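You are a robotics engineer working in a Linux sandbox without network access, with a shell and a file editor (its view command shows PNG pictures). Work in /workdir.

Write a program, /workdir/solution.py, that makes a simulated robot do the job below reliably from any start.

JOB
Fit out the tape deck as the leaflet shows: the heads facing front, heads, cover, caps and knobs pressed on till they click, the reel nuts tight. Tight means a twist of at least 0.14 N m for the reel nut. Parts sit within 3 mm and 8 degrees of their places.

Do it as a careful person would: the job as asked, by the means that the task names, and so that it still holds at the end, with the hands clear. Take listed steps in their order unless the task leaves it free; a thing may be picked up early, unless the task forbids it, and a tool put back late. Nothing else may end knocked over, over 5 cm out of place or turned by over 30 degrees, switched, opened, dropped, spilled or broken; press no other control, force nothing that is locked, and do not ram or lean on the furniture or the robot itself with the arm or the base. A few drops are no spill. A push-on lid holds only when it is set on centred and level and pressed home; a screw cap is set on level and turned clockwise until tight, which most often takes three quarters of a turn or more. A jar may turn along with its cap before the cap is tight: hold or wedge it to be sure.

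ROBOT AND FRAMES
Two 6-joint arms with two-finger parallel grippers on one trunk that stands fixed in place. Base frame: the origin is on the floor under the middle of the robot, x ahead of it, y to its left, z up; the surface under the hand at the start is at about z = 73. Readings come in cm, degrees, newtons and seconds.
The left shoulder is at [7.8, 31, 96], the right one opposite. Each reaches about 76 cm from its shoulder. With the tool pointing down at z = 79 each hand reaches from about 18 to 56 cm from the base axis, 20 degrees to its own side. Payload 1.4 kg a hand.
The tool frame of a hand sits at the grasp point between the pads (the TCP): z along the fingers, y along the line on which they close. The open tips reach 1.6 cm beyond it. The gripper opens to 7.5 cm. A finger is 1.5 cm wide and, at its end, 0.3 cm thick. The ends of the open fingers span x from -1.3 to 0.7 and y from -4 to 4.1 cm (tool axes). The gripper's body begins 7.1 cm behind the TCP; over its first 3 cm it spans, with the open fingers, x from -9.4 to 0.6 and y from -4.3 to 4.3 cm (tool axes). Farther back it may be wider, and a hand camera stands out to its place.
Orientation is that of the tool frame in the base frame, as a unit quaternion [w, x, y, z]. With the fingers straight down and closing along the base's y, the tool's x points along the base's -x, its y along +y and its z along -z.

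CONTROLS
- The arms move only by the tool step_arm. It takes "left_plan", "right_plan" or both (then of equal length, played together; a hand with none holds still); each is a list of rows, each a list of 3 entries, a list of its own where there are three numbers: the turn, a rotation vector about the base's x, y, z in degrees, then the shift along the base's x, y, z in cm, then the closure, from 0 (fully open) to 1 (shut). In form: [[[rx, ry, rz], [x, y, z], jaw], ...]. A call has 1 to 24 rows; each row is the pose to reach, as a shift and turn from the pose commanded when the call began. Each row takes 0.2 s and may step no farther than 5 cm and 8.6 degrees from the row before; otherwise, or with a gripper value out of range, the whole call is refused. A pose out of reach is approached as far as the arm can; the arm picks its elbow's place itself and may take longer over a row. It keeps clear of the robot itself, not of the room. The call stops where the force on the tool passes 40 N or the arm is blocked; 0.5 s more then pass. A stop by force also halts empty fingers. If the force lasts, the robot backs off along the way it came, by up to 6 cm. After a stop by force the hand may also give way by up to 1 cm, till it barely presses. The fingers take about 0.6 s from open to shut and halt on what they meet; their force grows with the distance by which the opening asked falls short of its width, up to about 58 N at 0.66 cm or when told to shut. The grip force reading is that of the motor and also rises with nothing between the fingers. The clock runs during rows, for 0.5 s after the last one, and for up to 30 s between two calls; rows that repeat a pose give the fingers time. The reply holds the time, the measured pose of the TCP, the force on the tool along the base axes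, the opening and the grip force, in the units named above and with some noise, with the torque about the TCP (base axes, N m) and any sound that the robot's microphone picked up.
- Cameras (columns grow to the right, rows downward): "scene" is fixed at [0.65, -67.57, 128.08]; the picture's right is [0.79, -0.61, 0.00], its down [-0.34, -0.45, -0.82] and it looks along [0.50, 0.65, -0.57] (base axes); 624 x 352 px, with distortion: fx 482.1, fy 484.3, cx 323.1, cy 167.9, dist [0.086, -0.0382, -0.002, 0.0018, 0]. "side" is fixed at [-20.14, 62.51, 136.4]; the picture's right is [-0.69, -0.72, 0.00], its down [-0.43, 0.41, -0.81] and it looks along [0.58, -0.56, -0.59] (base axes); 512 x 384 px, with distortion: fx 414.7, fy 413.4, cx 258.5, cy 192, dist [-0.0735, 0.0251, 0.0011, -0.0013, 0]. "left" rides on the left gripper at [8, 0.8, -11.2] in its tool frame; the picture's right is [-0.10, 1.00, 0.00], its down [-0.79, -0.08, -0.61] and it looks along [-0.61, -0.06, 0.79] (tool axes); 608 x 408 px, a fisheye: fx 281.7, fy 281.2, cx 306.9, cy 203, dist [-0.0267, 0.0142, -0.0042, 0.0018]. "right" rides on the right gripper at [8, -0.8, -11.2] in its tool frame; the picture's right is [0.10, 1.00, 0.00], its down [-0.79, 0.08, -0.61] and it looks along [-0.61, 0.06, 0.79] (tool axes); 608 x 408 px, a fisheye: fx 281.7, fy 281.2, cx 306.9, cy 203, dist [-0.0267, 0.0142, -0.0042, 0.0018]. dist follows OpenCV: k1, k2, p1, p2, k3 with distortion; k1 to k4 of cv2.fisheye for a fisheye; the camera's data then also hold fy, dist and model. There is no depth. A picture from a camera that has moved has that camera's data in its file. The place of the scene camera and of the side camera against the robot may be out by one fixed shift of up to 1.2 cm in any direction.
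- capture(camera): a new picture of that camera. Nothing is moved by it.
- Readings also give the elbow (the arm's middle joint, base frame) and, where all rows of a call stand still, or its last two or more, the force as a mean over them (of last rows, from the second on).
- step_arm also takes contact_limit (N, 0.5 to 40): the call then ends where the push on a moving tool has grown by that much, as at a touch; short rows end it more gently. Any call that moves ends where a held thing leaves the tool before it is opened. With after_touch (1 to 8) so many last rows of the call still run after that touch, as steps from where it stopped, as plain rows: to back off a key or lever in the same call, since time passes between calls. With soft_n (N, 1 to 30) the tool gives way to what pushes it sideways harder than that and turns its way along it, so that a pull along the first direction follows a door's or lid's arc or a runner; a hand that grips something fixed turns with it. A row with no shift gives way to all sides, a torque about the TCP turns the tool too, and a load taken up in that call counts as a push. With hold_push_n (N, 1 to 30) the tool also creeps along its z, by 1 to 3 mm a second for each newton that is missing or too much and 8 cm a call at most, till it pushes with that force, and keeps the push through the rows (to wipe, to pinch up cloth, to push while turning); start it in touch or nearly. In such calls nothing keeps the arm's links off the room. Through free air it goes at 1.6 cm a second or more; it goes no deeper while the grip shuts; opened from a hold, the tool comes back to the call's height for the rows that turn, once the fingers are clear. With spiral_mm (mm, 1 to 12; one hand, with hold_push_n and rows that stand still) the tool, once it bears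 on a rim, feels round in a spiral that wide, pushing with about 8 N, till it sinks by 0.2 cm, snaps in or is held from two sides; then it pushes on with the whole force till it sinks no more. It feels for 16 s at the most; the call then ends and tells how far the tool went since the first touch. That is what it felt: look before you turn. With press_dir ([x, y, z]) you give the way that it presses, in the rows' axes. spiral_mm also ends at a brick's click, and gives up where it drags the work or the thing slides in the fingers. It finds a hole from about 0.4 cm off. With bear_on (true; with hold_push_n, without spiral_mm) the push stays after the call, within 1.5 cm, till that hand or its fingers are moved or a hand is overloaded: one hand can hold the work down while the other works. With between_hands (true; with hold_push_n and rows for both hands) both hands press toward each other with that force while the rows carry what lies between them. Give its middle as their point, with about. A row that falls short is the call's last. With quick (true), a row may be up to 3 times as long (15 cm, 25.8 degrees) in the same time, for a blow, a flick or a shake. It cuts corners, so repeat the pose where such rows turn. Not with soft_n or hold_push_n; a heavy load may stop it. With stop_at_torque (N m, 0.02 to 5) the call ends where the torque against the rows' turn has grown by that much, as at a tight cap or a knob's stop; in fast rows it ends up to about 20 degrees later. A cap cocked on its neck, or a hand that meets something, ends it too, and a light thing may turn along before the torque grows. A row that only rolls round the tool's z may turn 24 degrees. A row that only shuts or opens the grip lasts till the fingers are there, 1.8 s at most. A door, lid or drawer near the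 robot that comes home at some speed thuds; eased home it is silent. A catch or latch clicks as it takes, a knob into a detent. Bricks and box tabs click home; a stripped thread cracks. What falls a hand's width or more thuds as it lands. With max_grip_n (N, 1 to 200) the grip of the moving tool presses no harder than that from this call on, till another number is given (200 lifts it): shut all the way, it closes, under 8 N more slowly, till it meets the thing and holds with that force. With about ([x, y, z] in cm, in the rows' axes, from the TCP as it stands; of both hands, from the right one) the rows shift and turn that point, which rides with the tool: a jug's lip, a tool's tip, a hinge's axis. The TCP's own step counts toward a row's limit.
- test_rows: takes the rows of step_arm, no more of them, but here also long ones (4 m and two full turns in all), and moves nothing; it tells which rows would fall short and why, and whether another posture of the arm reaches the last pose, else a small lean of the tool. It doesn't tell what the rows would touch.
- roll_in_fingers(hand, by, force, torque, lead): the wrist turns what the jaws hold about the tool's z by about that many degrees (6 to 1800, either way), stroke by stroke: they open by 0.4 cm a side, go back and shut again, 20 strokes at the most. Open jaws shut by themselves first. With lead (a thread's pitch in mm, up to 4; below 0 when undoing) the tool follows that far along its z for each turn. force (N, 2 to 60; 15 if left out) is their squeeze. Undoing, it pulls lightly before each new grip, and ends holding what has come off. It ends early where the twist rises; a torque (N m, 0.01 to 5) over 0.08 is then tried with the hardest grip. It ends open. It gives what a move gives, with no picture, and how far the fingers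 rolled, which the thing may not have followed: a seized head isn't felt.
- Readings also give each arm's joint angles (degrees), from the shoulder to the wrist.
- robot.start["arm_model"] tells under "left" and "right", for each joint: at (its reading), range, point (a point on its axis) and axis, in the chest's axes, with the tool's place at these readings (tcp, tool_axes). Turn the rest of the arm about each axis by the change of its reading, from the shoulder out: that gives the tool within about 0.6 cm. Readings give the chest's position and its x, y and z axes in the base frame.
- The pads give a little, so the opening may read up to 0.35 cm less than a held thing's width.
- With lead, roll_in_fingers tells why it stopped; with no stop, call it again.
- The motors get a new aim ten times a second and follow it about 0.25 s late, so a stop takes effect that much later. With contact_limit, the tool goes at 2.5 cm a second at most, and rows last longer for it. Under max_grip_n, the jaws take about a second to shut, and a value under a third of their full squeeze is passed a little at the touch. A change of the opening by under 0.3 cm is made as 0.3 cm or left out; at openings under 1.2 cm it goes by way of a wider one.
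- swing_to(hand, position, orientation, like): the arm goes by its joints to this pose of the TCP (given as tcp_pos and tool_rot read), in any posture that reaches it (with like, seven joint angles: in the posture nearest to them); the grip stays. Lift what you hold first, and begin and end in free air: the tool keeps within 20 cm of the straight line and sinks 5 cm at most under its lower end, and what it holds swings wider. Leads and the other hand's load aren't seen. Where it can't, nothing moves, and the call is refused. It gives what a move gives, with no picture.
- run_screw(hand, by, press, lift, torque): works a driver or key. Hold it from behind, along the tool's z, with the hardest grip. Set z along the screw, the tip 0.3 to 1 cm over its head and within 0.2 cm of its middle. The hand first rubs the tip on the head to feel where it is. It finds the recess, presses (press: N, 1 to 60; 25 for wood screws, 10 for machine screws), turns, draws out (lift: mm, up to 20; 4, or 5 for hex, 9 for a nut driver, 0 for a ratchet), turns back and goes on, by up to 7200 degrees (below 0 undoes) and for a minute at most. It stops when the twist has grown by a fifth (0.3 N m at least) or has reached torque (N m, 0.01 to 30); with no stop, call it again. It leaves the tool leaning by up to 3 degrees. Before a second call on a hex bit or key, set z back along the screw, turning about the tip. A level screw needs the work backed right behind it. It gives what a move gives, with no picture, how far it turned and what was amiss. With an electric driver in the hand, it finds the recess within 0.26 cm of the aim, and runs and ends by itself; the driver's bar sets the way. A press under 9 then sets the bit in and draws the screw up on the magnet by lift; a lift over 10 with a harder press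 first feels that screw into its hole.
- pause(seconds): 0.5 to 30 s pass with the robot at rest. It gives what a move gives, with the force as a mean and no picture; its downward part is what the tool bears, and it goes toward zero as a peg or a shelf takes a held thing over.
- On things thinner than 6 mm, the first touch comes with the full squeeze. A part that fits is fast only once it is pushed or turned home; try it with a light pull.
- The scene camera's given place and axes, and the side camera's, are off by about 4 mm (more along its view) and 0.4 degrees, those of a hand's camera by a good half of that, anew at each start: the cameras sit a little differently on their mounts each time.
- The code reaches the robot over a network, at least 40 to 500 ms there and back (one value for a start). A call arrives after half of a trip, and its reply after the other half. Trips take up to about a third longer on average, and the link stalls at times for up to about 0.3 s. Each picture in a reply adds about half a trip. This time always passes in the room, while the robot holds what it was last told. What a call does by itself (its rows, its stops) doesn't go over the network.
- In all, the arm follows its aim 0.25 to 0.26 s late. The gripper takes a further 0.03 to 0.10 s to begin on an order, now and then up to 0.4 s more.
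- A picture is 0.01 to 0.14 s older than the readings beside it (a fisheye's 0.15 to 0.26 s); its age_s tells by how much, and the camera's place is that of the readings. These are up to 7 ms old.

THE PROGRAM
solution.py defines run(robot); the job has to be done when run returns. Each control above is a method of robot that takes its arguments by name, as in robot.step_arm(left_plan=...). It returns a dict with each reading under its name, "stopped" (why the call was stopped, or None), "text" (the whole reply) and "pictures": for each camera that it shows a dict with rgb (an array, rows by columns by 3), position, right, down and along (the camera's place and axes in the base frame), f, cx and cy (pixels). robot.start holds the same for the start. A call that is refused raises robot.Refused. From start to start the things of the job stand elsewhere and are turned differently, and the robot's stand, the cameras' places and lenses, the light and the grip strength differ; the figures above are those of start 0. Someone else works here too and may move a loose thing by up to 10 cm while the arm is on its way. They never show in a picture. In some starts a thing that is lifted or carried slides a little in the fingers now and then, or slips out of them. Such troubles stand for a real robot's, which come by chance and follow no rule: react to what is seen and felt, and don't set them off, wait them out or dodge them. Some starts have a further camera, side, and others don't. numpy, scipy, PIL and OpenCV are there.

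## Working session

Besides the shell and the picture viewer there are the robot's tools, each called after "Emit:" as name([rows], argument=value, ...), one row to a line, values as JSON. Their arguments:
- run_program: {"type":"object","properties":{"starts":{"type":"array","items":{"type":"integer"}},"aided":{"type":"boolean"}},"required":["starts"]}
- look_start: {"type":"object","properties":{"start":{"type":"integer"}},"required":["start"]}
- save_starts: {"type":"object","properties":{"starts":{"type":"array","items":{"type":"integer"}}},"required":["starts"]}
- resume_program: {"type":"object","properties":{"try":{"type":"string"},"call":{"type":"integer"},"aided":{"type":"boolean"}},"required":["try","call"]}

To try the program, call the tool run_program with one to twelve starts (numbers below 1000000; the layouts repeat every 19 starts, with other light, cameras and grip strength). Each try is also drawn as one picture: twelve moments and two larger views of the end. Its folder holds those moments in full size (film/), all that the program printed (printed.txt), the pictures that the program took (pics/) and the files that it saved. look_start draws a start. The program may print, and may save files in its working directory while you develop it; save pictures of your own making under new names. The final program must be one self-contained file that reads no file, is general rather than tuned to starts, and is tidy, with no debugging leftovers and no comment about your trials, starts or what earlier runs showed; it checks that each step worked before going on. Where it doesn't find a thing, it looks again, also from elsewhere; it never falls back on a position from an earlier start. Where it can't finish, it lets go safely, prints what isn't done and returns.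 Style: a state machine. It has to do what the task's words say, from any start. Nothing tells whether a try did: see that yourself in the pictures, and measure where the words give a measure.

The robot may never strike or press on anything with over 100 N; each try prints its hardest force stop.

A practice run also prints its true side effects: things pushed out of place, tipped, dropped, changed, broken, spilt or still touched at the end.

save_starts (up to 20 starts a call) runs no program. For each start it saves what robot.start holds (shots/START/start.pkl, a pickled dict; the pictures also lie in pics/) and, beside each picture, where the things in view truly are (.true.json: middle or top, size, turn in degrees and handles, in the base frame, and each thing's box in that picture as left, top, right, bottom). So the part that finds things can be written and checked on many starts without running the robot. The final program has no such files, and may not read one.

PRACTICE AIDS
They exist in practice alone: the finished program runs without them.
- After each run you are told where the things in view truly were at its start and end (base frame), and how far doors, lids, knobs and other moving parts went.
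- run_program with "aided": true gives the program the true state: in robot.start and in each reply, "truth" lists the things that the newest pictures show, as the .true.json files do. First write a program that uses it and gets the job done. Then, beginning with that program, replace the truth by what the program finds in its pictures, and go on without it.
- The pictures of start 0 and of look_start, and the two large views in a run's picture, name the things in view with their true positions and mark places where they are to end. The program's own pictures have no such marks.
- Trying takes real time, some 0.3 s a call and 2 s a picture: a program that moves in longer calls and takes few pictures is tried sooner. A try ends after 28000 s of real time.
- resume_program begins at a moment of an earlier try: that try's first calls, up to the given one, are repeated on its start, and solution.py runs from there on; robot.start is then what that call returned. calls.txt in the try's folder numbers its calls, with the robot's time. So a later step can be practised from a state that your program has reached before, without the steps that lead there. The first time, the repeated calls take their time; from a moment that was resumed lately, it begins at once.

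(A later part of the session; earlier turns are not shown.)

```bash
cd /workdir; cat src/i_planning.py
```

```text
# ---------------------------------------------------------------------------------------------- room to move

# The table and the mat are sunk a little here, since the fingers have to come near them.
ROOM = Thing('room', Shape(blocks=[(*TABLE_X, *TABLE_Y, -5, TABLE_Z - 0.3), (*MAT.blocks[0, :2].ravel(), -5, -0.3),
                                   (-60, -52.0, -4, 40, -5, 90), (-60, -50.5, -4, 4, -5, 90), (-30, 30, 20, 40, -5, 27)], step=50), np.eye(4))
TRUNK = Shape([(5.5, 78, 101, 6, y) for y in (-30, 30)], [(-9, 16, -42, 42, 78, 88)], step=50)  # in the base frame
BULK = Shape(blocks=[(-9.4, 10.2, -4.3, 4.3, -24, -6), (-6.4, 0.7, -4.6, 4.6, -6, 1.5)], step=50)  # of a hand, in its tool's frame
LOWEST_CORNERS = np.array([(0.7, 0, 1.55), (-0.45, 0, 1.55), (-9.4, 0, -6.6), (10.5, 0, -11.1)])


def balls(points, radius):
    points = np.reshape(points, (-1, 3))
    return np.c_[points, np.full(len(points), radius)]


def finger_balls():
    """Small balls along the faces of a finger whose inner face is at y = 0."""
    parts = []
    for (a, b), step in zip(itertools.pairwise(np.array(FINGER)), (0.35, 0.7, 1.0)):
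        for z, far, inner, outer in a + np.outer(spread(0, 1, step / (a[0] - b[0])), b - a):
            parts.append(balls(grid(spread(far, FINGER_NEAR, step), (inner, outer), (z,)), 0.25 * (step - 0.35)))
    return np.vstack(parts)


FINGER_BALLS = finger_balls()
PALM_BALLS = np.vstack([balls(grid(spread(-8.7, 0, 1.25), spread(-3.6, 3.6, 1.2), (-7.2, -8.4, -9.6)), 0.9),
                        balls(grid(spread(-2, 7.5, 1.0), (-0.6, 0.6), (-12.6,)), 1.0),
                        balls(grid((8.0, 9.5), (-1.3, 0, 1.3), (-12.1, -13.0)), 1.0), balls(grid((-4.4,), (0,), (-12, -14.5, -17)), 3.4)])


def arm_balls(arm, q, opening):
    """Balls that fill the hand and the forearm at some joint angles, as rows of a place in the world and a radius."""
    tool, points, _ = arm.calibration.frames(q)
    finger = FINGER_BALLS + (0, opening / 2, 0, 0)
    hand, wrist = np.vstack([finger, finger * (1, -1, 1, 1), PALM_BALLS]), apply(tool, (-4.4, 0, -16.6))
    return np.vstack([np.c_[apply(tool, hand[:, :3]), hand[:, 3]], balls(wrist + 5.5 * unit(points[4] - wrist), 3.8),
                      balls(points[3], 4.5), balls(np.linspace(points[2], points[3], 6), 3.5)])


def clearance(filling, things, most=2.0):
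    """The gap between a set of balls and the nearest of the things, up to a most."""
    for thing in things:
        near = filling[length(filling[:, :3] - thing.centre) < thing.shape.radius + filling[:, 3] + most]
        if len(near):
            most = min(most, (thing.distances(near[:, :3]) - near[:, 3]).min())
    return most


def obstacles(arm, *but):
    return [t for t in arm.bench.things + arm.bench.unseen if t not in but] + [ROOM, Thing('trunk', TRUNK, arm.calibration.base())]


def other_hand(arm, lift=0.0):
    return [Thing('hand', BULK, pose(lift * EZ) @ other.tool) for other in arm.bench.arms if other is not arm]


def strain(arm, tools):
    """How awkward each of an array of tool poses is for an arm; infinite where it can't take it."""
    q, room = arm.calibration.joints(tools)
    wrist = np.degrees(q[:, 4:] - arm.calibration.kinematics.limits[4:].mean(1)) / (75, 130)
    return np.where(room > 1.5, np.interp(room, (1.5, 4, 10), (2.5, 0.7, 0)) + 0.7 * length(wrist) ** 2, np.inf)


def way_to(arm, tool, load=None):
    """Joint angles through which the arm gets to a tool pose clear of all things, as low as may be, or None.

    The load is what the hand holds, as a thing whose pose is given in the tool's frame.
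    """
    things, opening = obstacles(arm) + other_hand(arm), max(arm.opening, (1 - arm.closure) * FULL_OPENING)
    kinematics = arm.calibration.kinematics

    def gap(q):
        carried = [balls(apply(arm.calibration.frames(q)[0] @ load.pose, load.shape.skin), 0)] if load else []
        return clearance(np.vstack([arm_balls(arm, q, opening), *carried]), things)

    def raised(q, height):
        at, points, axes = kinematics.forward(q)
        slope = cross(axes[1], at[:3, 3] - points[1])[2]
        return tuple(np.clip(np.add(q, (0, height / slope, 0, 0, 0, 0)), *(kinematics.limits + (DEGREE, -DEGREE)).T))

    def margin(q, most):
        at = kinematics.forward(q)[0]
        return min([most] + [0.8 * free - 0.1 + 0.1 * most * length(difference(at, end) * LEVERS) for end, free in ends])

    @functools.cache
    def clear(a, b, most):
        steps = np.linspace(a, b, 2 + int(abs(np.subtract(b, a)).max() / (3.5 * DEGREE)))[1:]
        return all(gap(q) > margin(q, most) for q in [*steps[2::4], *steps])

    start, goal = map(tuple, kinematics.solve([arm.reading, arm.calibration.reading(tool)])[0])
    ends = [(kinematics.forward(q)[0], gap(q)) for q in (start, goal)]
    rises = sorted(itertools.product((1, 4, 9, 15), repeat=2), key=sum)
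    for way in [[goal]] + [[raised(start, a), raised(goal, b), goal] for a, b in rises]:
        if all(clear(a, b, 1.5) for a, b in reversed(list(itertools.pairwise([start, *way])))):
            return np.array(way)
    limits = kinematics.limits + np.outer((2, 2, 2, 2, 4, 2), (DEGREE, -DEGREE))
    limits[2, 0] = 35 * DEGREE
    ways = (explore(start, goal, limits, functools.partial(clear, most=most)) for most in (1.5, 0.6))
    return next((np.array(way) for way in ways if way), None)


def explore(start, goal, limits, clear):
    """Corners of a way between two sets of joint angles, found by growing a tree of clear steps from each; or None."""
    random, trees = np.random.default_rng(0), [{start: [start]}, {goal: [goal]}]
    for count in range(600):
        tree, other = trees[::1 if count % 2 else -1]
        root = list(tree)[random.integers(len(tree))]
        aim = np.array(next(iter(other))) - root
        step = random.normal(0, random.uniform(3, 14) * DEGREE, 6) * (0.7, 0.7, 1, 1.5, 1.5, 1.5) + aim * random.uniform(0, 0.5, 6) * (count % 3 > 0)
        corner = tuple(np.clip(root + step, *limits.T))
        if clear(root, corner):
            tree[corner] = tree[root] + [corner]
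            nearest = min(other, key=lambda q: length(np.subtract(q, corner)))
            if clear(corner, nearest):
                corners, way = (tree[corner] + other[nearest][::-1])[::1 if count % 2 else -1], [start]
                while way[-1] != goal:
                    ahead = corners[corners.index(way[-1]) + 1:]
                    way.append(next((q for q in ahead[:0:-1] if clear(way[-1], q)), ahead[0]))
                return way[1:]
    return None


def easiest(arm, tools, costs, opening, gap, things):
    """Those of an array of tool poses that an arm can take with a gap to the things, the cheapest first."""
    costs = costs + strain(arm, tools)
    for k in np.argsort(costs)[:200]:
        if np.isfinite(costs[k]) and clearance(arm_balls(arm, arm.calibration.joints(tools[k])[0][0], opening), things) > gap:
            yield tools[k]


def viewpoint(arm, place, distance, unlike=(), screens=(), slant=20):
    """A tool pose from which the arm's camera sees a place past some screens, and otherwise than from some eye points, or None."""
    tools, costs, eye = [], [], arm.calibration.mount[:3, 3]
    for swivel, tilt, lean in itertools.product(range(-80, 81, 20), range(-30, 41, 10), (-25, 0, 25)):
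        axes = hand_axes(heading(place - arm.foot) + swivel, tilt) @ turn(EX, lean)
        back = axes @ unit(np.array([0.33, 0, -1]))
        cost = ((angle_between(back, EZ) - slant) / 18) ** 2 + abs(lean) / 50
        cost += sum(4 * math.exp(-(angle_between(back, other - place) / 22) ** 2) for other in unlike)
        for farther in (0, 3, 6, 10, 15):
            tools.append(pose(place + (distance + farther) * back - axes @ eye, axes))
            costs.append(cost + 0.22 * farther)
    around = place + circle(0.9, 0, 1)[:, :3]
    clear = easiest(arm, np.array(tools), costs, FULL_OPENING, 1.6, obstacles(arm) + (other_hand(arm) + other_hand(arm, 4.0)) * bool(screens))
    rated = [(sum(t.hides(apply(tool, eye), around, 0.1).mean() for t in screens) + 0.005 * k, tool)
             for k, tool in zip(range(40 if screens else 1), clear)]
    return min([*rated, (0.7, None)], key=first)[1]


# ---------------------------------------------------------------------------------------------- planning grasps

PLAY = 0.8  # by how much the fingers open wider than a part, at the least
RISE = 3.5  # how far hand and part move away from a place before they travel
BITES = [((0.1, 0, 1.05), 0.0), ((0.35, 0, 1.25), 0.15), ((0.1, 0, 1.5), 0.5), ((0.0, 0, 1.8), 1.3)]  # a part's middle in the tool's frame, and its cost


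@dataclass
class Grasp:
    tool: np.ndarray  # in the part's frame
    width: float
    cost: float


def pinches(middle, closing, width, angles, cost=0.0):
    """Grasps that close along an axis through a point, from directions round that axis."""
    start = -EZ if closing[2] == 0 else EX
    axes = [turn(closing, angle) @ np.c_[cross(closing, start), closing, start] for angle in angles]
    return [Grasp(pose(middle - r @ bite, r), width, cost + extra) for r in axes for bite, extra in BITES]


@functools.cache
def grasps_of(kind):
    shape, all_round = kind.shape, range(0, 360, 10)
    if shape is REEL:
        return [Grasp(pose((-5.6, 0, 0.6), np.c_[side * EY, side * EZ, EX]), 1.2, 0.0) for side in (-1, 1)]
    if shape is HEAD:
        sides = [((0, 0, 0.95), EX, 1.96, 0.0), ((0, -0.2, 0.98), EY, 1.97, 0.4), ((0, 0, 0.655), EZ, 2.61, 1.0)]
        return [g for middle, axis, width, cost in sides for sign in (-1, 1) for g in pinches(middle, sign * axis, width, all_round, cost)]
    if shape is COVER:
        return [g for sign in (-1, 1) for g in pinches((0, 0, 2.1), sign * EY, 3.18, all_round)]
    radius = shape.high[0]
    ends = [z for r, z0, z1, _, _ in shape.drums if r > radius - 0.05 for z in (z0, z1)]
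    return pinches((0, 0, (min(ends) + max(ends)) / 2), EY, 2 * radius, all_round)


@dataclass
class Site:
    """A place where a part is or may be put, with the poses that are as good as one another there."""
    part: Thing
    rise: float = 0.0  # how far it has to go straight up to come free
    seat: 'Seat' = None
    tilts: tuple = (0,)  # of a reel
    drops: tuple = (0,)  # from how far above it may be let slide into place

    def __post_init__(self):
        kind, at = self.part.kind, self.part.pose
        spins = np.arange(0, 360, 5 if kind is REELS else 15) if kind.round else (0,)
        flips = (0, 180) if kind.reversible and not self.seat and kind is not REELS else (0,)
        choices = list(itertools.product(spins, flips, self.tilts, self.drops))
        self.poses = np.array([at @ pose(drop * EZ, turn(EZ, spin)) @ moved(np.eye(4), spin=flip * DEGREE * EX, about=kind.shape.centre)
                               @ moved(np.eye(4), spin=tilt * DEGREE * EY, about=(0, 0, 0.6) if self.seat else (-STAND.high[0], 0, 0))
                               for spin, flip, tilt, drop in choices])
        self.costs = np.array([(tilt / 9) ** 2 * (4 if self.seat else 1) + 0.5 * drop for _, _, tilt, drop in choices])
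        self.floor = at[2, 3] if at[2, 2] > 0.99 and self.rise else apply(at, kind.shape.skin)[:, 2].min()


@dataclass
class Stop:
    """How a hand stands at a site, and by which shifts it comes and goes there, empty and loaded."""
    site: Site
    pose: np.ndarray  # the part's
    tool: np.ndarray
    opening: float
    empty_way: list
    loaded_way: list
    cost: float


@dataclass
class Leg:
    """One carry of a part."""
    arm: Arm
    grasp: Grasp
    start: Stop
    end: Stop


def rough_costs(arm, site, grasps):
    """What each pose of a site (rows) with each grasp (columns) costs, but for the things around."""
    tools = site.poses[:, None] @ np.array([g.tool for g in grasps])
    costs, tools = np.full(tools.shape[:2], np.inf), tools.reshape(-1, 4, 4)
    if site.part.kind is REELS:
        extra = np.zeros(len(tools))
    else:
        heights = (tools[:, 2, :3] @ LOWEST_CORNERS.T + tools[:, 2, 3:]) - site.floor
        tilts = np.degrees(np.arctan2(-tools[:, 2, 0], -tools[:, 2, 2]))
        extra = np.interp(heights[:, :2].min(1), (0.15, 0.35), (0.8, 0)) + 3 * abs(tools[:, 2, 1]) + ((tilts - 12) / 50) ** 2
        extra[(heights[:, :2].min(1) < 0.15) | (heights.min(1) < (-2.5 if site.seat else 0)) | (abs(tools[:, 2, 1]) > 0.2)] = np.inf
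    fit = np.isfinite(extra)
    if fit.any():
        costs.ravel()[fit] = extra[fit] + np.maximum(strain(arm, tools[fit]), 0.8 * strain(arm, pose(max(RISE, site.rise + 1) * EZ) @ tools[fit]))
    return costs + site.costs[:, None]


def tightness(gap):
    return np.interp(gap, (-0.2, 0.1, 0.3, 0.6), (7, 2, 0.6, 0), left=np.inf)


def stop_at(arm, site, at, grasp, part):
    """Works out the room that a hand has at a site where it holds the part at a pose, and its ways there."""
    tool, things = at @ grasp.tool, obstacles(arm, part)
    q, own = arm.calibration.joints(tool)[0][0], Thing(part.name, part.shape, at)
    empty, loaded = arm_balls(arm, q, grasp.width + PLAY), np.vstack([arm_balls(arm, q, grasp.width), balls(apply(at, part.shape.skin), 0)])
    gap = clearance(empty, things)
    if gap < -0.2:
        return Stop(site, at, tool, 0, [], [], np.inf)
    things, here = [t for t in things if clearance(loaded, [t], 9) < 9], strain(arm, tool)[0]

    def best(ways, filling, own):
        rated = []
        for way in ways:
            shifts = [s for a, b in itertools.pairwise([0 * EZ, *way]) for s in np.linspace(a, b, 4)[1:] if length(s) > 0.9]
            gaps = [min(clearance(filling + (*s, 0), things, 0.6), clearance(filling + (*s, 0), own, 0.4) + 0.25) for s in shifts]
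            cost = tightness(min(gaps)) + 0.3 * bool(rated) + 0.4 * max(strain(arm, np.array([pose(s) @ tool for s in way])).max() - here, 0)
            rated.append((cost, way))
            if cost < 0.7:
                break
        return min(rated, key=first)

    slants = [[RISE * (EZ + 0.4 * side)] for side in (0 * EX, EX, -EX, -EY, EY)]
    back = unit(tool[:3, 2] * (-1, -1, 0))
    empty_ways = [[3 * back, 3 * back + RISE * EZ], [3 * back + EZ]] if part.kind is REELS else [slants[0], [RISE * unit(EZ - 2 * tool[:3, 2])], *slants[1:]]
    empty_cost, empty_way = best(empty_ways, empty, [own] * (part.kind is not REELS))
    if site.rise:
        loaded_cost, loaded_way = 0, [max(RISE * (site.seat is None), site.rise + 1) * EZ]
    else:
        loaded_cost, loaded_way = best(slants, loaded, [])
    wider = max(more for more in (0, 0.4, 0.8) if clearance(arm_balls(arm, q, grasp.width + PLAY + more), things) > min(gap, 0.5) - 0.01)
    opening = grasp.width + PLAY + wider + 1.2 * (part.kind is REELS and not site.seat)
    return Stop(site, at, tool, min(opening, FULL_OPENING), empty_way, loaded_way, max(tightness(gap), empty_cost, loaded_cost) + 0.3 * (0.8 - wider))


def route(arms, part, sites, shunned):
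    """The cheapest carries from the first site to the second, by way of any of the others, and their cost.

    Tool poses like the shunned ones, which have failed before, cost more.
    """
    grasps, stops = grasps_of(part.kind), {}
    costs = [np.array([rough_costs(arm, site, grasps) + 0.25 for arm in arms]) for site in sites]
    for site, cost in zip(sites[:2], costs):
        tools = site.poses[:, None] @ np.array([g.tool for g in grasps])
        for tool in shunned:
            cost += 1.5 * np.exp(-np.sum((tools - tool)[..., :3, :] ** 2 * (4, 4, 4, 0.1), axis=(2, 3)))
    least, own = np.array([c.min(1) for c in costs]), np.array([g.cost for g in grasps]) + 2.5
    for _ in range(500):
        to_go = np.where(np.arange(len(sites)) == 1, 0, np.inf)
        for _ in range(3 if len(sites) > 2 else 1):
            arrivals = least + to_go[:, None, None]
            departures = least + arrivals.min(0) + own
            to_go = np.minimum(to_go, departures.min((1, 2)))
        if not np.isfinite(to_go[0]):
            break
        keys, here = [], 0
        while here != 1 and len(keys) < 8:
            a, g = np.unravel_index(np.argmin(departures[here]), least.shape[1:])
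            there = np.argmin(arrivals[:, a, g])
            keys, here = keys + [(s, a, np.argmin(costs[s][a, :, g]), g) for s in (here, there)], there
        if here == 1 and all(key in stops for key in keys):
            return [Leg(arms[k[1]], grasps[k[3]], stops[k], stops[end]) for k, end in zip(keys[::2], keys[1::2])], to_go[0]
        for s, a, v, g in set(keys) - set(stops):
            stop = stops[s, a, v, g] = stop_at(arms[a], sites[s], sites[s].poses[v], grasps[g], part)
            costs[s][a, v, g] += stop.cost - 0.25
            least[s, a, g] = costs[s][a, :, g].min()
    return None, np.inf


def free_sites(bench, part):
    """Sites on the mat and on the deck's plate where a part can be put down to be taken anew."""
    kind, size = part.kind, min(part.shape.high[:2])
    places = grid(spread(-40, 40, 1), spread(-12, 12, 1), (0,)).reshape(-1, 3)
    places[:, 2] = floor_heights(places, bench.deck)
    things = [t for t in bench.things if t is not part]
    rims = abs(abs(apply(inverse(bench.deck.pose), places)[:, :2]) - DECK.high[:2])
    free = np.min([t.distances(places + 1.3 * EZ) if t is not bench.deck else POSTS_ONLY.distances(apply(inverse(t.pose), places + 1.3 * EZ))
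                   for t in things], axis=0)
    free = np.minimum(free, np.where(places[:, 2] > 0, rims.min(1) + 1.5, bench.deck.distances(places)))
    spots = []
    for k in np.argsort(-free):
        if free[k] > size + 2 and len(spots) < 12 and all(length(places[k] - other) > 6 for other in spots):
            spots.append(places[k])
    undersides = {HEAD: (EX, -EX, EY), COVER: (-EZ, EY)}.get(part.shape, (-EZ,) + (EX,) * int(part.pose[2, 2] < -0.5 and not kind.reversible))
    sites = []
    for spot, underside in itertools.product(spots, undersides):
        for direction in (0,) if kind.round and underside[2] else range(0, 360, 30):
            lying = Thing(part.name, part.shape, resting(part.shape, underside, spot, spot[2], direction), kind)
            skin = apply(lying.pose, part.shape.skin)
            if (floor_heights(skin, bench.deck) == spot[2]).all() and clearance(balls(skin + 1.5 * EZ, 0), things) > 1:
                sites.append(Site(lying))
    return sites


def site_of(part):
    """The site where a loose part is."""
    return Site(part, rise=(3.5 if part.kind is REELS else 1.0) * bool(stand_under(part)), tilts=(2, 5, 8, 11, 14) if part.kind is REELS else (0,))


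def plan(bench, part, start, goal, shunned):
    """The carries that take a part from one site to another, or None."""
    legs, cost = route(bench.arms, part, [start, goal], shunned)
    if cost > 7 and part.kind is not REELS:
        legs, cost = min((legs, cost), route(bench.arms, part, [start, goal, *free_sites(bench, part)], shunned), key=lambda found: found[1])
    note('plan', part.name, round(cost, 1), [(l.arm.side, l.grasp.width, describe(l.start), describe(l.end)) for l in legs or []])  # dev
    return legs


# ---------------------------------------------------------------------------------------------- the leaflet

@dataclass(eq=False)
class Seat:
    """Where a part belongs on the deck."""
    name: str
    kind: Kind
    place: tuple  # x, y and z in the deck's frame
    entry: float  # how far above that the part meets its post or slot
    clicks: bool = False
    done: bool = False

    def pose(self, bench):
        return bench.deck.pose @ pose(self.place)

    def site(self, bench):
        options = dict(tilts=(0, 2, 4), drops=(0.2, 0.7, 1.2)) if self.kind is REELS else {}
        return Site(Thing(self.name, self.kind.shape, self.pose(bench), self.kind), self.entry, self, **options)


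def leaflet():
    """The steps in their order; within a step the order is free."""
    sides, roller_posts = ('left', 'right'), {'pinch': PINCH_POST, 'left guide': GUIDE_POSTS[0], 'right guide': GUIDE_POSTS[1]}
    return [[Seat(kind.name, kind, (*slot, 0.8), 0.65, True) for kind, slot in zip(HEADS, SLOTS)],
            [Seat('capstan sleeve', SLEEVES, (*CAPSTAN, 0.4), 1.8)],
            [Seat(f'{name} roller', PINCH_ROLLERS if name == 'pinch' else GUIDE_ROLLERS, (*post, 0.3 if name == 'pinch' else 0.4), 2.8)
             for name, post in roller_posts.items()],
            [Seat(f'cap of the {name} roller', CAPS, (*post, 2.05), 1.15, True) for name, post in roller_posts.items()],
            [Seat('head cover', COVERS, (*SLOTS[1], 0), 1.8, True)],
            [Seat(f'knob {k + 1}', KNOBS, (*post, 0.4), 1.1, True) for k, post in enumerate(KNOB_POSTS)],
            [Seat(f'{side} reel table', REEL_TABLES, (*at, 0.3), 4.4) for side, at in zip(sides, SPINDLES)],
            [Seat(f'{name} reel', REELS, (*at, 1.9), 2.8) for name, at in zip(('full', 'empty'), SPINDLES)],
            [Seat(f'{side} reel nut', NUTS, (*at, 3.1), 1.6) for side, at in zip(sides, SPINDLES)]]
```

```bash
cd /workdir; cat src/g_arm.py src/f_calibration.py
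```

```text
# ---------------------------------------------------------------------------------------------- the arms

ROW_SHIFT, ROW_TURN, JOINT_STEP, MOST_ROWS = 4.6, 8.0, 12.0, 24
JOINT_STIFFNESS = np.array([300, 300, 300, 48, 48, 20])  # N m per radian


def rows_for(way):
    return max(length(way[:3]) / ROW_SHIFT, length(way[3:]) / DEGREE / ROW_TURN)


def camera_pose(picture):
    return pose(picture['position'], square_axes([picture['right'], picture['down'], picture['along']]))


def hand_axes(direction, tilt):
    """The tool's axes with the fingers closing level and pointing down, but tilted toward a heading."""
    return turn(EZ, direction) @ turn(EY, -tilt) @ np.diag([-1.0, 1.0, -1.0])


class Arm:
    """One arm with its camera. It takes and gives true poses in the world."""

    def __init__(self, robot, side, bench):
        start = robot.start
        self.robot, self.side, self.bench = robot, side, bench
        self.closure, self.hand_side = 0.0, 1 if side == 'left' else -1
        self.sounds, self.parked = '', False
        self.note(start)
        self.aim = self.reading
        kinematics = Kinematics(start['arm_model'][side], pose(start['chest position'], square_axes(start['chest axes'])))
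        self.calibration = Calibration(kinematics, inverse(self.reading) @ camera_pose(start['pictures'][side]))

    def note(self, reply):
        w, x, y, z = reply[f'{self.side}_tool_rot']
        self.reading = pose(reply[f'{self.side}_tcp_pos'], Rotation.from_quat([x, y, z, w]).as_matrix())
        self.opening, self.reply = reply[f'{self.side}_gripper_width'], reply
        self.sounds += str(reply.get('heard') or '')

    @property
    def tool(self):
        return self.calibration.tool(self.reading)

    @property
    def foot(self):
        return apply(self.calibration.base(), self.calibration.kinematics.points[0])

    @property
    def stretched(self):
        """Whether the elbow is so straight that the joints' friction may read as a collision."""
        return self.calibration.kinematics.solve(self.reading)[0][0, 2] < 35 * DEGREE

    def felt(self, name):
        """The force or the torque on the tool in the world's axes."""
        return self.calibration.base()[:3, :3] @ self.reply[f'{self.side}_{name}']

    def pressing(self, tool, point, force):
        """The pose to aim at so that the soft joints push with a force (N) at a point while the tool stays at a pose."""
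        _, points, axes = self.calibration.frames(self.calibration.joints(tool)[0][0])
        levers = cross(axes, point - points)
        give = levers @ force / 100 / JOINT_STIFFNESS
        return moved(tool, give @ levers, give @ axes, point)

    def play(self, rows, **options):
        """Plays rows of shifts and rotation vectors (radians) in the base frame."""
        plan = [[np.degrees(row[3:]).round(3).tolist(), row[:3].round(3).tolist(), float(self.closure)] for row in rows]
        self.note(self.robot.step_arm(**{f'{self.side}_plan': plan}, **options))
        return self.reply

    def follow(self, path, origin, **options):
        """Plays a path of readings, in as few calls as may be, as rows that count from an origin."""
        while path:
            rows = np.array([difference(p, origin) for p in path[:MOST_ROWS]])
            jumps = np.nonzero(length(np.diff(rows[:, 3:], axis=0)) > 8.5 * DEGREE)[0]
            count = jumps[0] + 1 if len(jumps) else len(rows)
            reply = self.play(rows[:count], **options)
            if reply['stopped'] or 'out of reach' in reply['text']:
                self.aim = self.reading
                return False
            self.aim = origin = path[count - 1]
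            path = path[count:]
        return True

    def move(self, *tools, pace=1.0, steady=False, wait=False, **options):
        """Moves in straight lines through true poses, if wanted after waiting for the fingers.

        The rows count from where the arm reads, which makes up for its lag; if steady, from where it last aimed.
        """
        path = [self.aim if steady else self.reading]
        for reading in map(self.calibration.reading, tools):
            way, last = difference(reading, path[-1]), path[-1]
            count = math.ceil(max(rows_for(way), 0.01) / pace)
            path += [moved(last, *np.split(way * (k + 1) / count, 2)) for k in range(count)]
        return self.follow(path[not wait:], path[0], **options)

    def swing(self, way):
        """Moves through sets of joint angles with each joint turning evenly between them, so that none meets its end."""
        kinematics = self.calibration.kinematics
        corners = [kinematics.solve(self.reading)[0][0], *way]
        path = []
        for a, b in zip(corners, corners[1:]):
            fine = [kinematics.forward(a + (b - a) * f)[0] for f in np.linspace(0, 1, 17)]
            least = abs(b - a).max() / 16 / (JOINT_STEP * DEGREE) + 1e-6
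            cost = np.cumsum([0] + [max(least, rows_for(difference(q, p))) for p, q in itertools.pairwise(fine)])
            shares = np.interp(np.linspace(0, cost[-1], math.ceil(cost[-1] * 1.03) + 1)[1:], cost, np.linspace(0, 1, 17))
            path += [kinematics.forward(a + (b - a) * f)[0] for f in shares]
        return self.follow(path + path[-1:], self.reading)

    def miss(self, tool, points):
        """How far the worst of some points in the tool's frame is from where a pose of the tool would have it."""
        return np.max(length(apply(self.tool, points) - apply(tool, points)))

    def settle(self, tool, tolerance, tries, points=TIP):
        """Corrects what the soft joints leave over."""
        for _ in range(tries):
            if self.miss(tool, points) > tolerance:
                self.move(tool)

    def set_opening(self, opening):
        """Sets the opening that the fingers take with the next move."""
        self.closure = float(np.clip(1 - opening / FULL_OPENING, 0, 1))

    def open_to(self, opening, **options):
        self.set_opening(opening)
        self.play([np.zeros(6)], **options)

    def picture(self):
        """A view from where the camera is believed to be."""
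        tool = self.tool
        time.sleep(0.2)  # a picture is a little older than the call that takes it
        return View(self.robot.capture(camera=self.side)['pictures'][self.side], tool @ self.calibration.mount, tool, hand_at(self.opening))

    def look(self, more=(), loaded=False):
        """A view, put in its place by the marks on mat and deck if it shows enough of them past the things and some more.

        An arm that presses on something bends, so nothing is learnt about it then.
        """
        bench, calibration = self.bench, self.calibration
        doubt = calibration.doubt(self.reading) + loaded * 4 * calibration.SCATTER
        for _ in range(2):
            view = self.picture()
            fix = locate_surely(view, doubt, bench.things + list(more), bench.deck.pose, bench.deck_doubt)
            view.placed, view.trusted = fix.sound(), fix.sound() or fix.on_mat[1] + fix.on_deck[1] < 60
            if view.trusted:
                break
        note('   look', self.side, view.placed, fix.on_mat, fix.on_deck, difference(fix.camera @ inverse(calibration.mount) @ pose(TIP), view.tool @ pose(TIP))[:3])  # dev
        if view.placed:
            view.camera, view.tool = fix.camera, fix.camera @ inverse(calibration.mount)
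            bench.deck.pose, bench.deck_doubt = fix.deck, fix.deck_doubt + DECK_DRIFT
            if not loaded:
                calibration.learn(self.reading, fix.camera, fix.information)
        balance(view, bench.things + list(more))
        return view

    def find_bearings(self):
        """Finds the camera's mount, the deck and, for the first arm, the mat, from where the open hand is."""
        bench, calibration = self.bench, self.calibration
        calibration.restart(np.eye(4))
        view = self.picture()
        mount, share = fit_mount(view, calibration.mount, self.opening)
        if share > 0.7:
            calibration.mount, view.camera = mount, view.tool @ mount
        fix = find_deck(view, calibration.doubt(self.reading))
        if fix is None:
            return False
        if bench.deck is None:
            view.camera, view.tool = fix.camera, fix.camera @ inverse(calibration.mount)
            bench.deck = Thing('deck', DECK, inverse(find_mat(view, fix.deck)) @ fix.deck)
        stand = bench.deck.pose @ inverse(fix.deck)
        turned = np.kron(np.eye(2), stand[:3, :3])
        calibration.restart(stand)
        calibration.learn(self.reading, stand @ fix.camera, turned @ fix.information @ turned.T)
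        return True


DECK_DRIFT = np.diag([0.02, 0.02, 0.03 * DEGREE]) ** 2


class Bench:
    """What is known of the things on the table."""

    def __init__(self):
        self.deck, self.deck_doubt = None, np.diag([0.2, 0.2, 0.5 * DEGREE]) ** 2
        self.parts, self.arms = [], []
        self.unseen = []  # where there may be things that aren't known yet

    @property
    def things(self):
        return [self.deck] + self.parts


# ---------------------------------------------------------------------------------------------- calibration

DEGREE = math.radians(1)
USUAL_LOAD = np.array([0, 10, 5, 1, 0, 0])  # N m on the joints
LEVERS = np.array([1, 1, 1, 20, 20, 20])  # make a camera's shifts and spins comparable


def cross_matrix(v):
    return cross(np.eye(3), v)


class Calibration:
    """Where hand and camera truly are in the world, learnt from pictures of the mat and the deck.

    The errors are the joints' offsets, their give under the arm's weight, and a shift and spin of the arm's foot.
    """

    USUAL = np.r_[np.zeros(6), np.array([0, 0.05, 0.2, 0.3, 0.9, 0]) * DEGREE, np.zeros(6)]
    DOUBT = np.r_[np.array([1.5, 1.5, 1.5, 2, 1.5, 4, 0.01, 0.06, 0.15, 0.3, 0.6, 0.01]) * DEGREE,
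                  2, 2, 0.8, DEGREE, DEGREE, 4 * DEGREE]
    SCATTER = np.diag(np.repeat([0.05, 0.1 * DEGREE], 3) ** 2)  # what the errors don't explain of a camera's pose

    def __init__(self, kinematics, mount):
        self.kinematics, self.mount = kinematics, mount
        self.restart(np.eye(4))

    def restart(self, stand):
        """Forgets all, and takes a rough pose of the base frame in the world."""
        self.stand, self.errors, self.covariance = stand, self.USUAL.copy(), np.diag(self.DOUBT ** 2)
        self.sightings, self.last = [], None

    def base(self):
        return moved(self.stand, self.errors[12:15], self.errors[15:], apply(self.stand, self.kinematics.points[0]))

    def frames(self, q, load=USUAL_LOAD):
        """The tool's pose and the joints' axes in the world."""
        base = self.base()
        tool, points, axes = self.kinematics.forward(q + self.errors[:6] + self.errors[6:12] * load)
        return base @ tool, apply(base, points), axes @ base[:3, :3].T

    def model(self, q, load):
        """The tool's pose, and how the camera's changes with the errors."""
        tool, points, axes = self.frames(q, load)
        eye = apply(tool, self.mount[:3, 3])
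        joints = np.vstack([cross(axes, eye - points).T, axes.T])
        foot = np.block([[np.eye(3), cross_matrix(points[0] - eye)], [np.zeros((3, 3)), np.eye(3)]])
        return tool, np.hstack([joints, joints * load, foot])

    def load(self, q):
        return self.kinematics.gravity(*self.kinematics.forward(q))

    def remainder(self, tool):
        """What the last picture showed beyond the model, as far as it still holds at this pose."""
        if self.last is None:
            return np.zeros(6)
        change = difference(tool, self.last[0])
        return self.last[1] * math.exp(-np.sum(change[:3] ** 2) / 15 ** 2 - np.sum(change[3:] ** 2) / (30 * DEGREE) ** 2)

    def tool(self, reading):
        """The tool's true pose for a pose that the motors tell."""
        q = self.kinematics.solve(reading)[0][0]
        tool = self.model(q, self.load(q))[0]
        return moved(tool, *np.split(self.remainder(tool), 2))

    def joints(self, tools):
        """About the joint angles that the motors tell at these true poses, and the room to their limits."""
        return self.kinematics.solve(inverse(self.base()) @ tools, self.errors[:6] + self.errors[6:12] * USUAL_LOAD)

    def reading(self, tool):
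        """The pose that the motors tell when the tool is truly at this one."""
        wanted = moved(tool, *np.split(-self.remainder(tool), 2))
        reading = inverse(self.base()) @ wanted
        for _ in range(3):
            q = self.kinematics.solve(reading)[0][0]
            exact = self.base() @ self.kinematics.forward(q + self.errors[:6] + self.errors[6:12] * self.load(q))[0]
            reading = self.kinematics.forward(q)[0] @ inverse(exact) @ wanted
        return reading

    def doubt(self, reading):
        """The covariance of the camera's pose."""
        q = self.kinematics.solve(reading)[0][0]
        jacobian = self.model(q, self.load(q))[1]
        return jacobian @ self.covariance @ jacobian.T + self.SCATTER

    def learn(self, reading, camera, information):
        q = self.kinematics.solve(reading)[0][0]
        weight = information @ np.linalg.inv(np.eye(6) + self.SCATTER @ information)
        self.sightings = self.sightings[:8] + self.sightings[8:][-40:] + [(q, self.load(q), camera, weight)]
        for _ in range(3 if len(self.sightings) < 8 else 1):
            total, pull = np.diag(self.DOUBT ** -2), (self.USUAL - self.errors) / self.DOUBT ** 2
            for angles, load, seen, weight in self.sightings:
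                tool, jacobian = self.model(angles, load)
                miss = difference(seen, tool @ self.mount)
                trust = 1.0 if len(self.sightings) < 8 else min(1.0, 30 / (miss @ weight @ miss + 1e-9))
                total, pull = total + trust * jacobian.T @ weight @ jacobian, pull + trust * jacobian.T @ weight @ miss
            self.covariance = np.linalg.inv(total)
            self.errors = self.errors + self.covariance @ pull
        self.correct(reading, camera)

    def correct(self, reading, camera):
        """Notes what the model misses of a camera pose that a picture showed."""
        q = self.kinematics.solve(reading)[0][0]
        tool = self.model(q, self.load(q))[0]
        self.last = tool, difference(camera @ inverse(self.mount), tool)


def fit_mount(view, mount, opening):
    """The camera's pose in the tool's frame, from where the open fingers show, and the share of their edges found."""
    edges, own = finger_edges(opening), view.in_hand()
    own.camera = mount
    shifts = grid(*[spread(-0.4, 0.4, 0.08)] * 3).reshape(-1, 3)
    scores = sum(own.support(part, shifts, 1.0) for part in np.array_split(edges, 12))
    motion = np.r_[-shifts[np.argmax(scores)], 0, 0, 0]
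    stiffness = np.diag(np.repeat([0.2, 0.15 * DEGREE], 3) ** -2.0)
    for reach in (3, 2, 1.5, 1.5):
        own.camera = moved(mount, motion[:3], motion[3:])
        normals, weights = own.match(edges, reach)
        misfit, slope = own.misfit(edges[:, :3], normals)
        jacobian = -np.c_[slope, cross(edges[:, :3] - own.eye, slope)]
        weighted = jacobian.T * weights * robust_weights(misfit, reach / 2) * 0.25
        motion = motion - np.linalg.solve(weighted @ jacobian + stiffness, weighted @ misfit + stiffness @ motion)
    return moved(mount, motion[:3], motion[3:]), np.mean((weights > 0.3) & (abs(misfit) < 0.7))


@dataclass
class Fix:
    """A camera's pose as a picture shows it, with the deck's place on the mat."""
    camera: np.ndarray
    information: np.ndarray
    deck: np.ndarray
    deck_doubt: np.ndarray
    on_mat: np.ndarray  # of the bold marks in sight: how many were found, and how many there are
    on_deck: np.ndarray

    @property
    def found(self):
        return self.on_mat[0] + self.on_deck[0]

    def sound(self):
        return self.found > max(30, 0.45 * self.on_mat[1] + 0.8 * self.on_deck[1]) and self.on_deck[0] > 0.75 * self.on_deck[1] - 15


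def locate(view, doubt, things, deck_at, deck_doubt, with_mat=True, start=np.zeros(6)):
    """Fits the camera's pose, from a start beside the expected one, and the deck's x, y and heading to their marks."""
    view, expected = copy.copy(view), view.camera
    marks = placed(deck_at, DECK_MARKS)
    if with_mat:
        facing_away = np.sum((view.eye - MAT_EDGE[:, :3]) * cross(MAT_EDGE[:, 3:6], EZ), axis=1) < -1
        marks = np.vstack([marks, MAT_RIM, MAT_LINES, MAT_EDGE[facing_away]])
    of_deck = np.arange(len(marks)) < len(DECK_MARKS)
    range_ = length(marks[:, :3] - view.eye)
    keep = (range_ < 55) & (view.eye[2] - marks[:, 2] > 0.1 * range_) & view.shows(marks[:, :3], things, 0.2)
    marks, of_deck, range_ = marks[keep], of_deck[keep], range_[keep]
    bold = marks[:, 9] == 0
    stiffness = np.zeros((9, 9))
    stiffness[:6, :6], stiffness[6:, 6:] = np.linalg.inv(doubt), np.linalg.inv(deck_doubt)
    spread_cm = math.sqrt(np.trace(doubt[:3, :3]) + (np.trace(deck_doubt[:2, :2]) if of_deck.any() else 0))
    reach = np.clip(2.5 * view.focal[0] * (spread_cm / 22 + math.sqrt(np.trace(doubt[3:, 3:]))), 3, 16)
    motion, information, good = np.r_[start, 0, 0, 0], np.zeros((9, 9)), np.zeros(len(marks), bool)
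    view.camera = moved(expected, start[:3], start[3:])

    def deck_motion():
        return moved(deck_at, (*motion[6:8], 0), motion[8] * EZ) @ inverse(deck_at)

    for reach in np.r_[np.geomspace(reach, 2, 2 + int(math.log2(reach / 2) * 1.5)), 1.5] if bold.sum() > 10 else ():
        used = np.ones(len(marks), bool) if reach < 5 else bold
        now = np.where(of_deck[:, None], placed(deck_motion(), marks), marks)
        normals, weights = view.match(now[used], reach)
        for scale in np.geomspace(max(0.5, reach / 2), max(0.5, reach / 6), 4):
            points = np.where(of_deck[:, None], apply(deck_motion(), marks[:, :3]), marks[:, :3])[used]
            misfit, slope = view.misfit(points, normals)
            by_deck = np.c_[slope[:, :2], cross(points - deck_at[:3, 3], slope)[:, 2]] * of_deck[used, None]
            jacobian = np.c_[-slope, -cross(points - view.eye, slope), by_deck]
            weighted = jacobian.T * weights * robust_weights(misfit, scale) * 0.15
            information = weighted @ jacobian
            motion = motion - np.linalg.solve(information + stiffness, weighted @ misfit + stiffness @ motion)
            turned = moved(expected, motion[:3], motion[3:6])
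            normals, view.camera = normals @ view.camera[:3, :3] @ turned[:3, :3].T, turned
        good[used] = (weights > 0.3) & (abs(misfit) < 0.6 + 0.025 * view.focal[0] / range_[used])
    shared = information[:6, 6:] @ np.linalg.solve(information[6:, 6:] + stiffness[6:, 6:], information[6:, :6])
    return Fix(view.camera, information[:6, :6] - shared, deck_motion() @ deck_at, np.linalg.inv(information + stiffness)[6:, 6:],
               *(np.array([(good & bold & of).sum(), (bold & of).sum()]) for of in (~of_deck, of_deck)))


def locate_surely(view, doubt, things, deck_at, deck_doubt):
    """Like locate; while too few marks are found, it tries again with more doubt and from other likely poses."""
    fix = locate(view, doubt, things, deck_at, deck_doubt)
    if fix.on_deck[0] < 0.8 * fix.on_deck[1] - 30:
        deck_doubt = deck_doubt + np.diag([0.15, 0.15, 0.3 * DEGREE]) ** 2
    wider, widest = (4 * doubt + np.diag(size / LEVERS) ** 2 for size in (0.2, 0.8))
    sizes, ways = np.linalg.eigh(wider * np.outer(LEVERS, LEVERS))
    starts = [f * math.sqrt(sizes[k]) * ways[:, k] / LEVERS for k in (5, 4, 3) for f in (0.8, -0.8)]
    for doubt, start in [(wider, np.zeros(6)), (widest, np.zeros(6))] + [(wider, start) for start in starts]:
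        if fix.found > 0.6 * fix.on_mat[1] + 0.9 * fix.on_deck[1]:
            break
        other = locate(view, doubt, things, deck_at, deck_doubt, start=start)
        fix = other if other.found > 1.03 * fix.found else fix
    return fix


def find_rectangles(feature, xs, ys, half, band):
    """Poses of rectangles that have much of a feature inside and little just outside, the best ones first."""
    step = xs[1] - xs[0]
    pad = int((math.hypot(*half) + band) / step) + 2
    feature = np.pad(feature, pad, constant_values=np.nan).astype(np.float32)
    outline = rectangle(-half[0], half[0], -half[1], half[1], 0, 2.0)
    outward = band * cross(outline[:, 3:], EZ)
    inside = grid(spread(1 - half[0], half[0] - 1, 4), spread(1 - half[1], half[1] - 1, 4), (0,)).reshape(-1, 3)

    def at(points, angle):
        cells = np.round(points @ turn(EZ, angle).T / step).astype(int) + pad
        return np.array([feature[i:i + len(xs), j:j + len(ys)] for i, j, _ in cells])

    found = []
    for angle in range(0, 180, 3):
        score = np.nansum(at(outline[:, :3] - outward, angle) - at(outline[:, :3] + outward, angle), axis=0)
        score = cv2.GaussianBlur(score + np.nansum(at(inside, angle) - 0.7, axis=0), (0, 0), 0.7 * band / step)
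        i, j = np.unravel_index(np.argmax(score), score.shape)
        found.append((score[i, j], pose((xs[i], ys[j], 0), turn(EZ, angle))))
    scores = np.array([score for score, _ in found])
    peaks = (scores >= np.roll(scores, 1)) & (scores >= np.roll(scores, -1))
    return [found[k][1] for k in np.lexsort((-scores, ~peaks))]


def find_deck(view, doubt):
    """Finds the deck, whose plate is a bright rectangle, in a view whose world is the base frame."""
    xs, ys = np.arange(20, 76, 0.7), np.arange(-45, 45, 0.7)
    points = grid(xs, ys, (MAT_HEIGHT + PLATE_Z,)).reshape(-1, 3)
    brightness = np.where(view.shows(points, margin=0.5), np.log(sample(view.colour, view.pixels(points)).mean(1) + 8), np.nan)
    bright = np.clip((brightness - np.nanpercentile(brightness, 95) + 0.75) / 0.3, 0, 1).reshape(len(xs), len(ys))
    rectangles = find_rectangles(bright, xs, ys, PLATE, 1.2)[:4]
    for shift, rough, flip in itertools.product([0 * EX, EX, -EX, EY, -EY], rectangles, (0, 180)):
        at = pose((0, 0, MAT_HEIGHT + PLATE_Z)) @ rough @ pose(1.5 * shift, turn(EZ, flip))
        fix = locate(view, doubt, [Thing('deck', DECK, at)], at, 1e-8 * np.eye(3), with_mat=False)
        if fix.on_deck[0] > max(120, 0.72 * fix.on_deck[1]):
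            return fix
    return None


def find_mat(view, deck_at):
    """The pose of the mat under the deck, by its pale rim, in a view whose world is the base frame."""
    rim = rectangle(*(np.outer(np.add(MAT_INNER, MAT_OUTER) / 2, (-1, 1)).ravel()), 0, 2.0)
    across = 0.8 * cross(rim[:, 3:], EZ)
    shifts = grid(spread(-3.2, 3.2, 0.25), spread(-2, 2, 0.2), (0,)).reshape(-1, 3) @ turn(EZ, 90)
    red, choices = np.log(view.colour[..., 0] + 8), []
    for angle in spread(-104, -76, 0.4):
        at = pose(deck_at[:3, 3] - PLATE_Z * EZ, turn(EZ, angle))
        shown = view.shows(apply(at, rim[:, :3]), [Thing('deck', DECK, deck_at)], 0.5)
        inner, middle, outer = (sample(red, view.pixels(apply(at, (rim[:, :3] + k * across)[shown]) + shifts[:, None])) for k in (-1, 0, 1))
        scores = np.clip(middle - np.maximum(inner, outer), -0.1, 0.6).sum(1)
        choices.append((scores.max() - 0.3 * length(shifts[np.argmax(scores)]), pose(shifts[np.argmax(scores)]) @ at))
    return max(choices, key=lambda choice: choice[0])[1]
```

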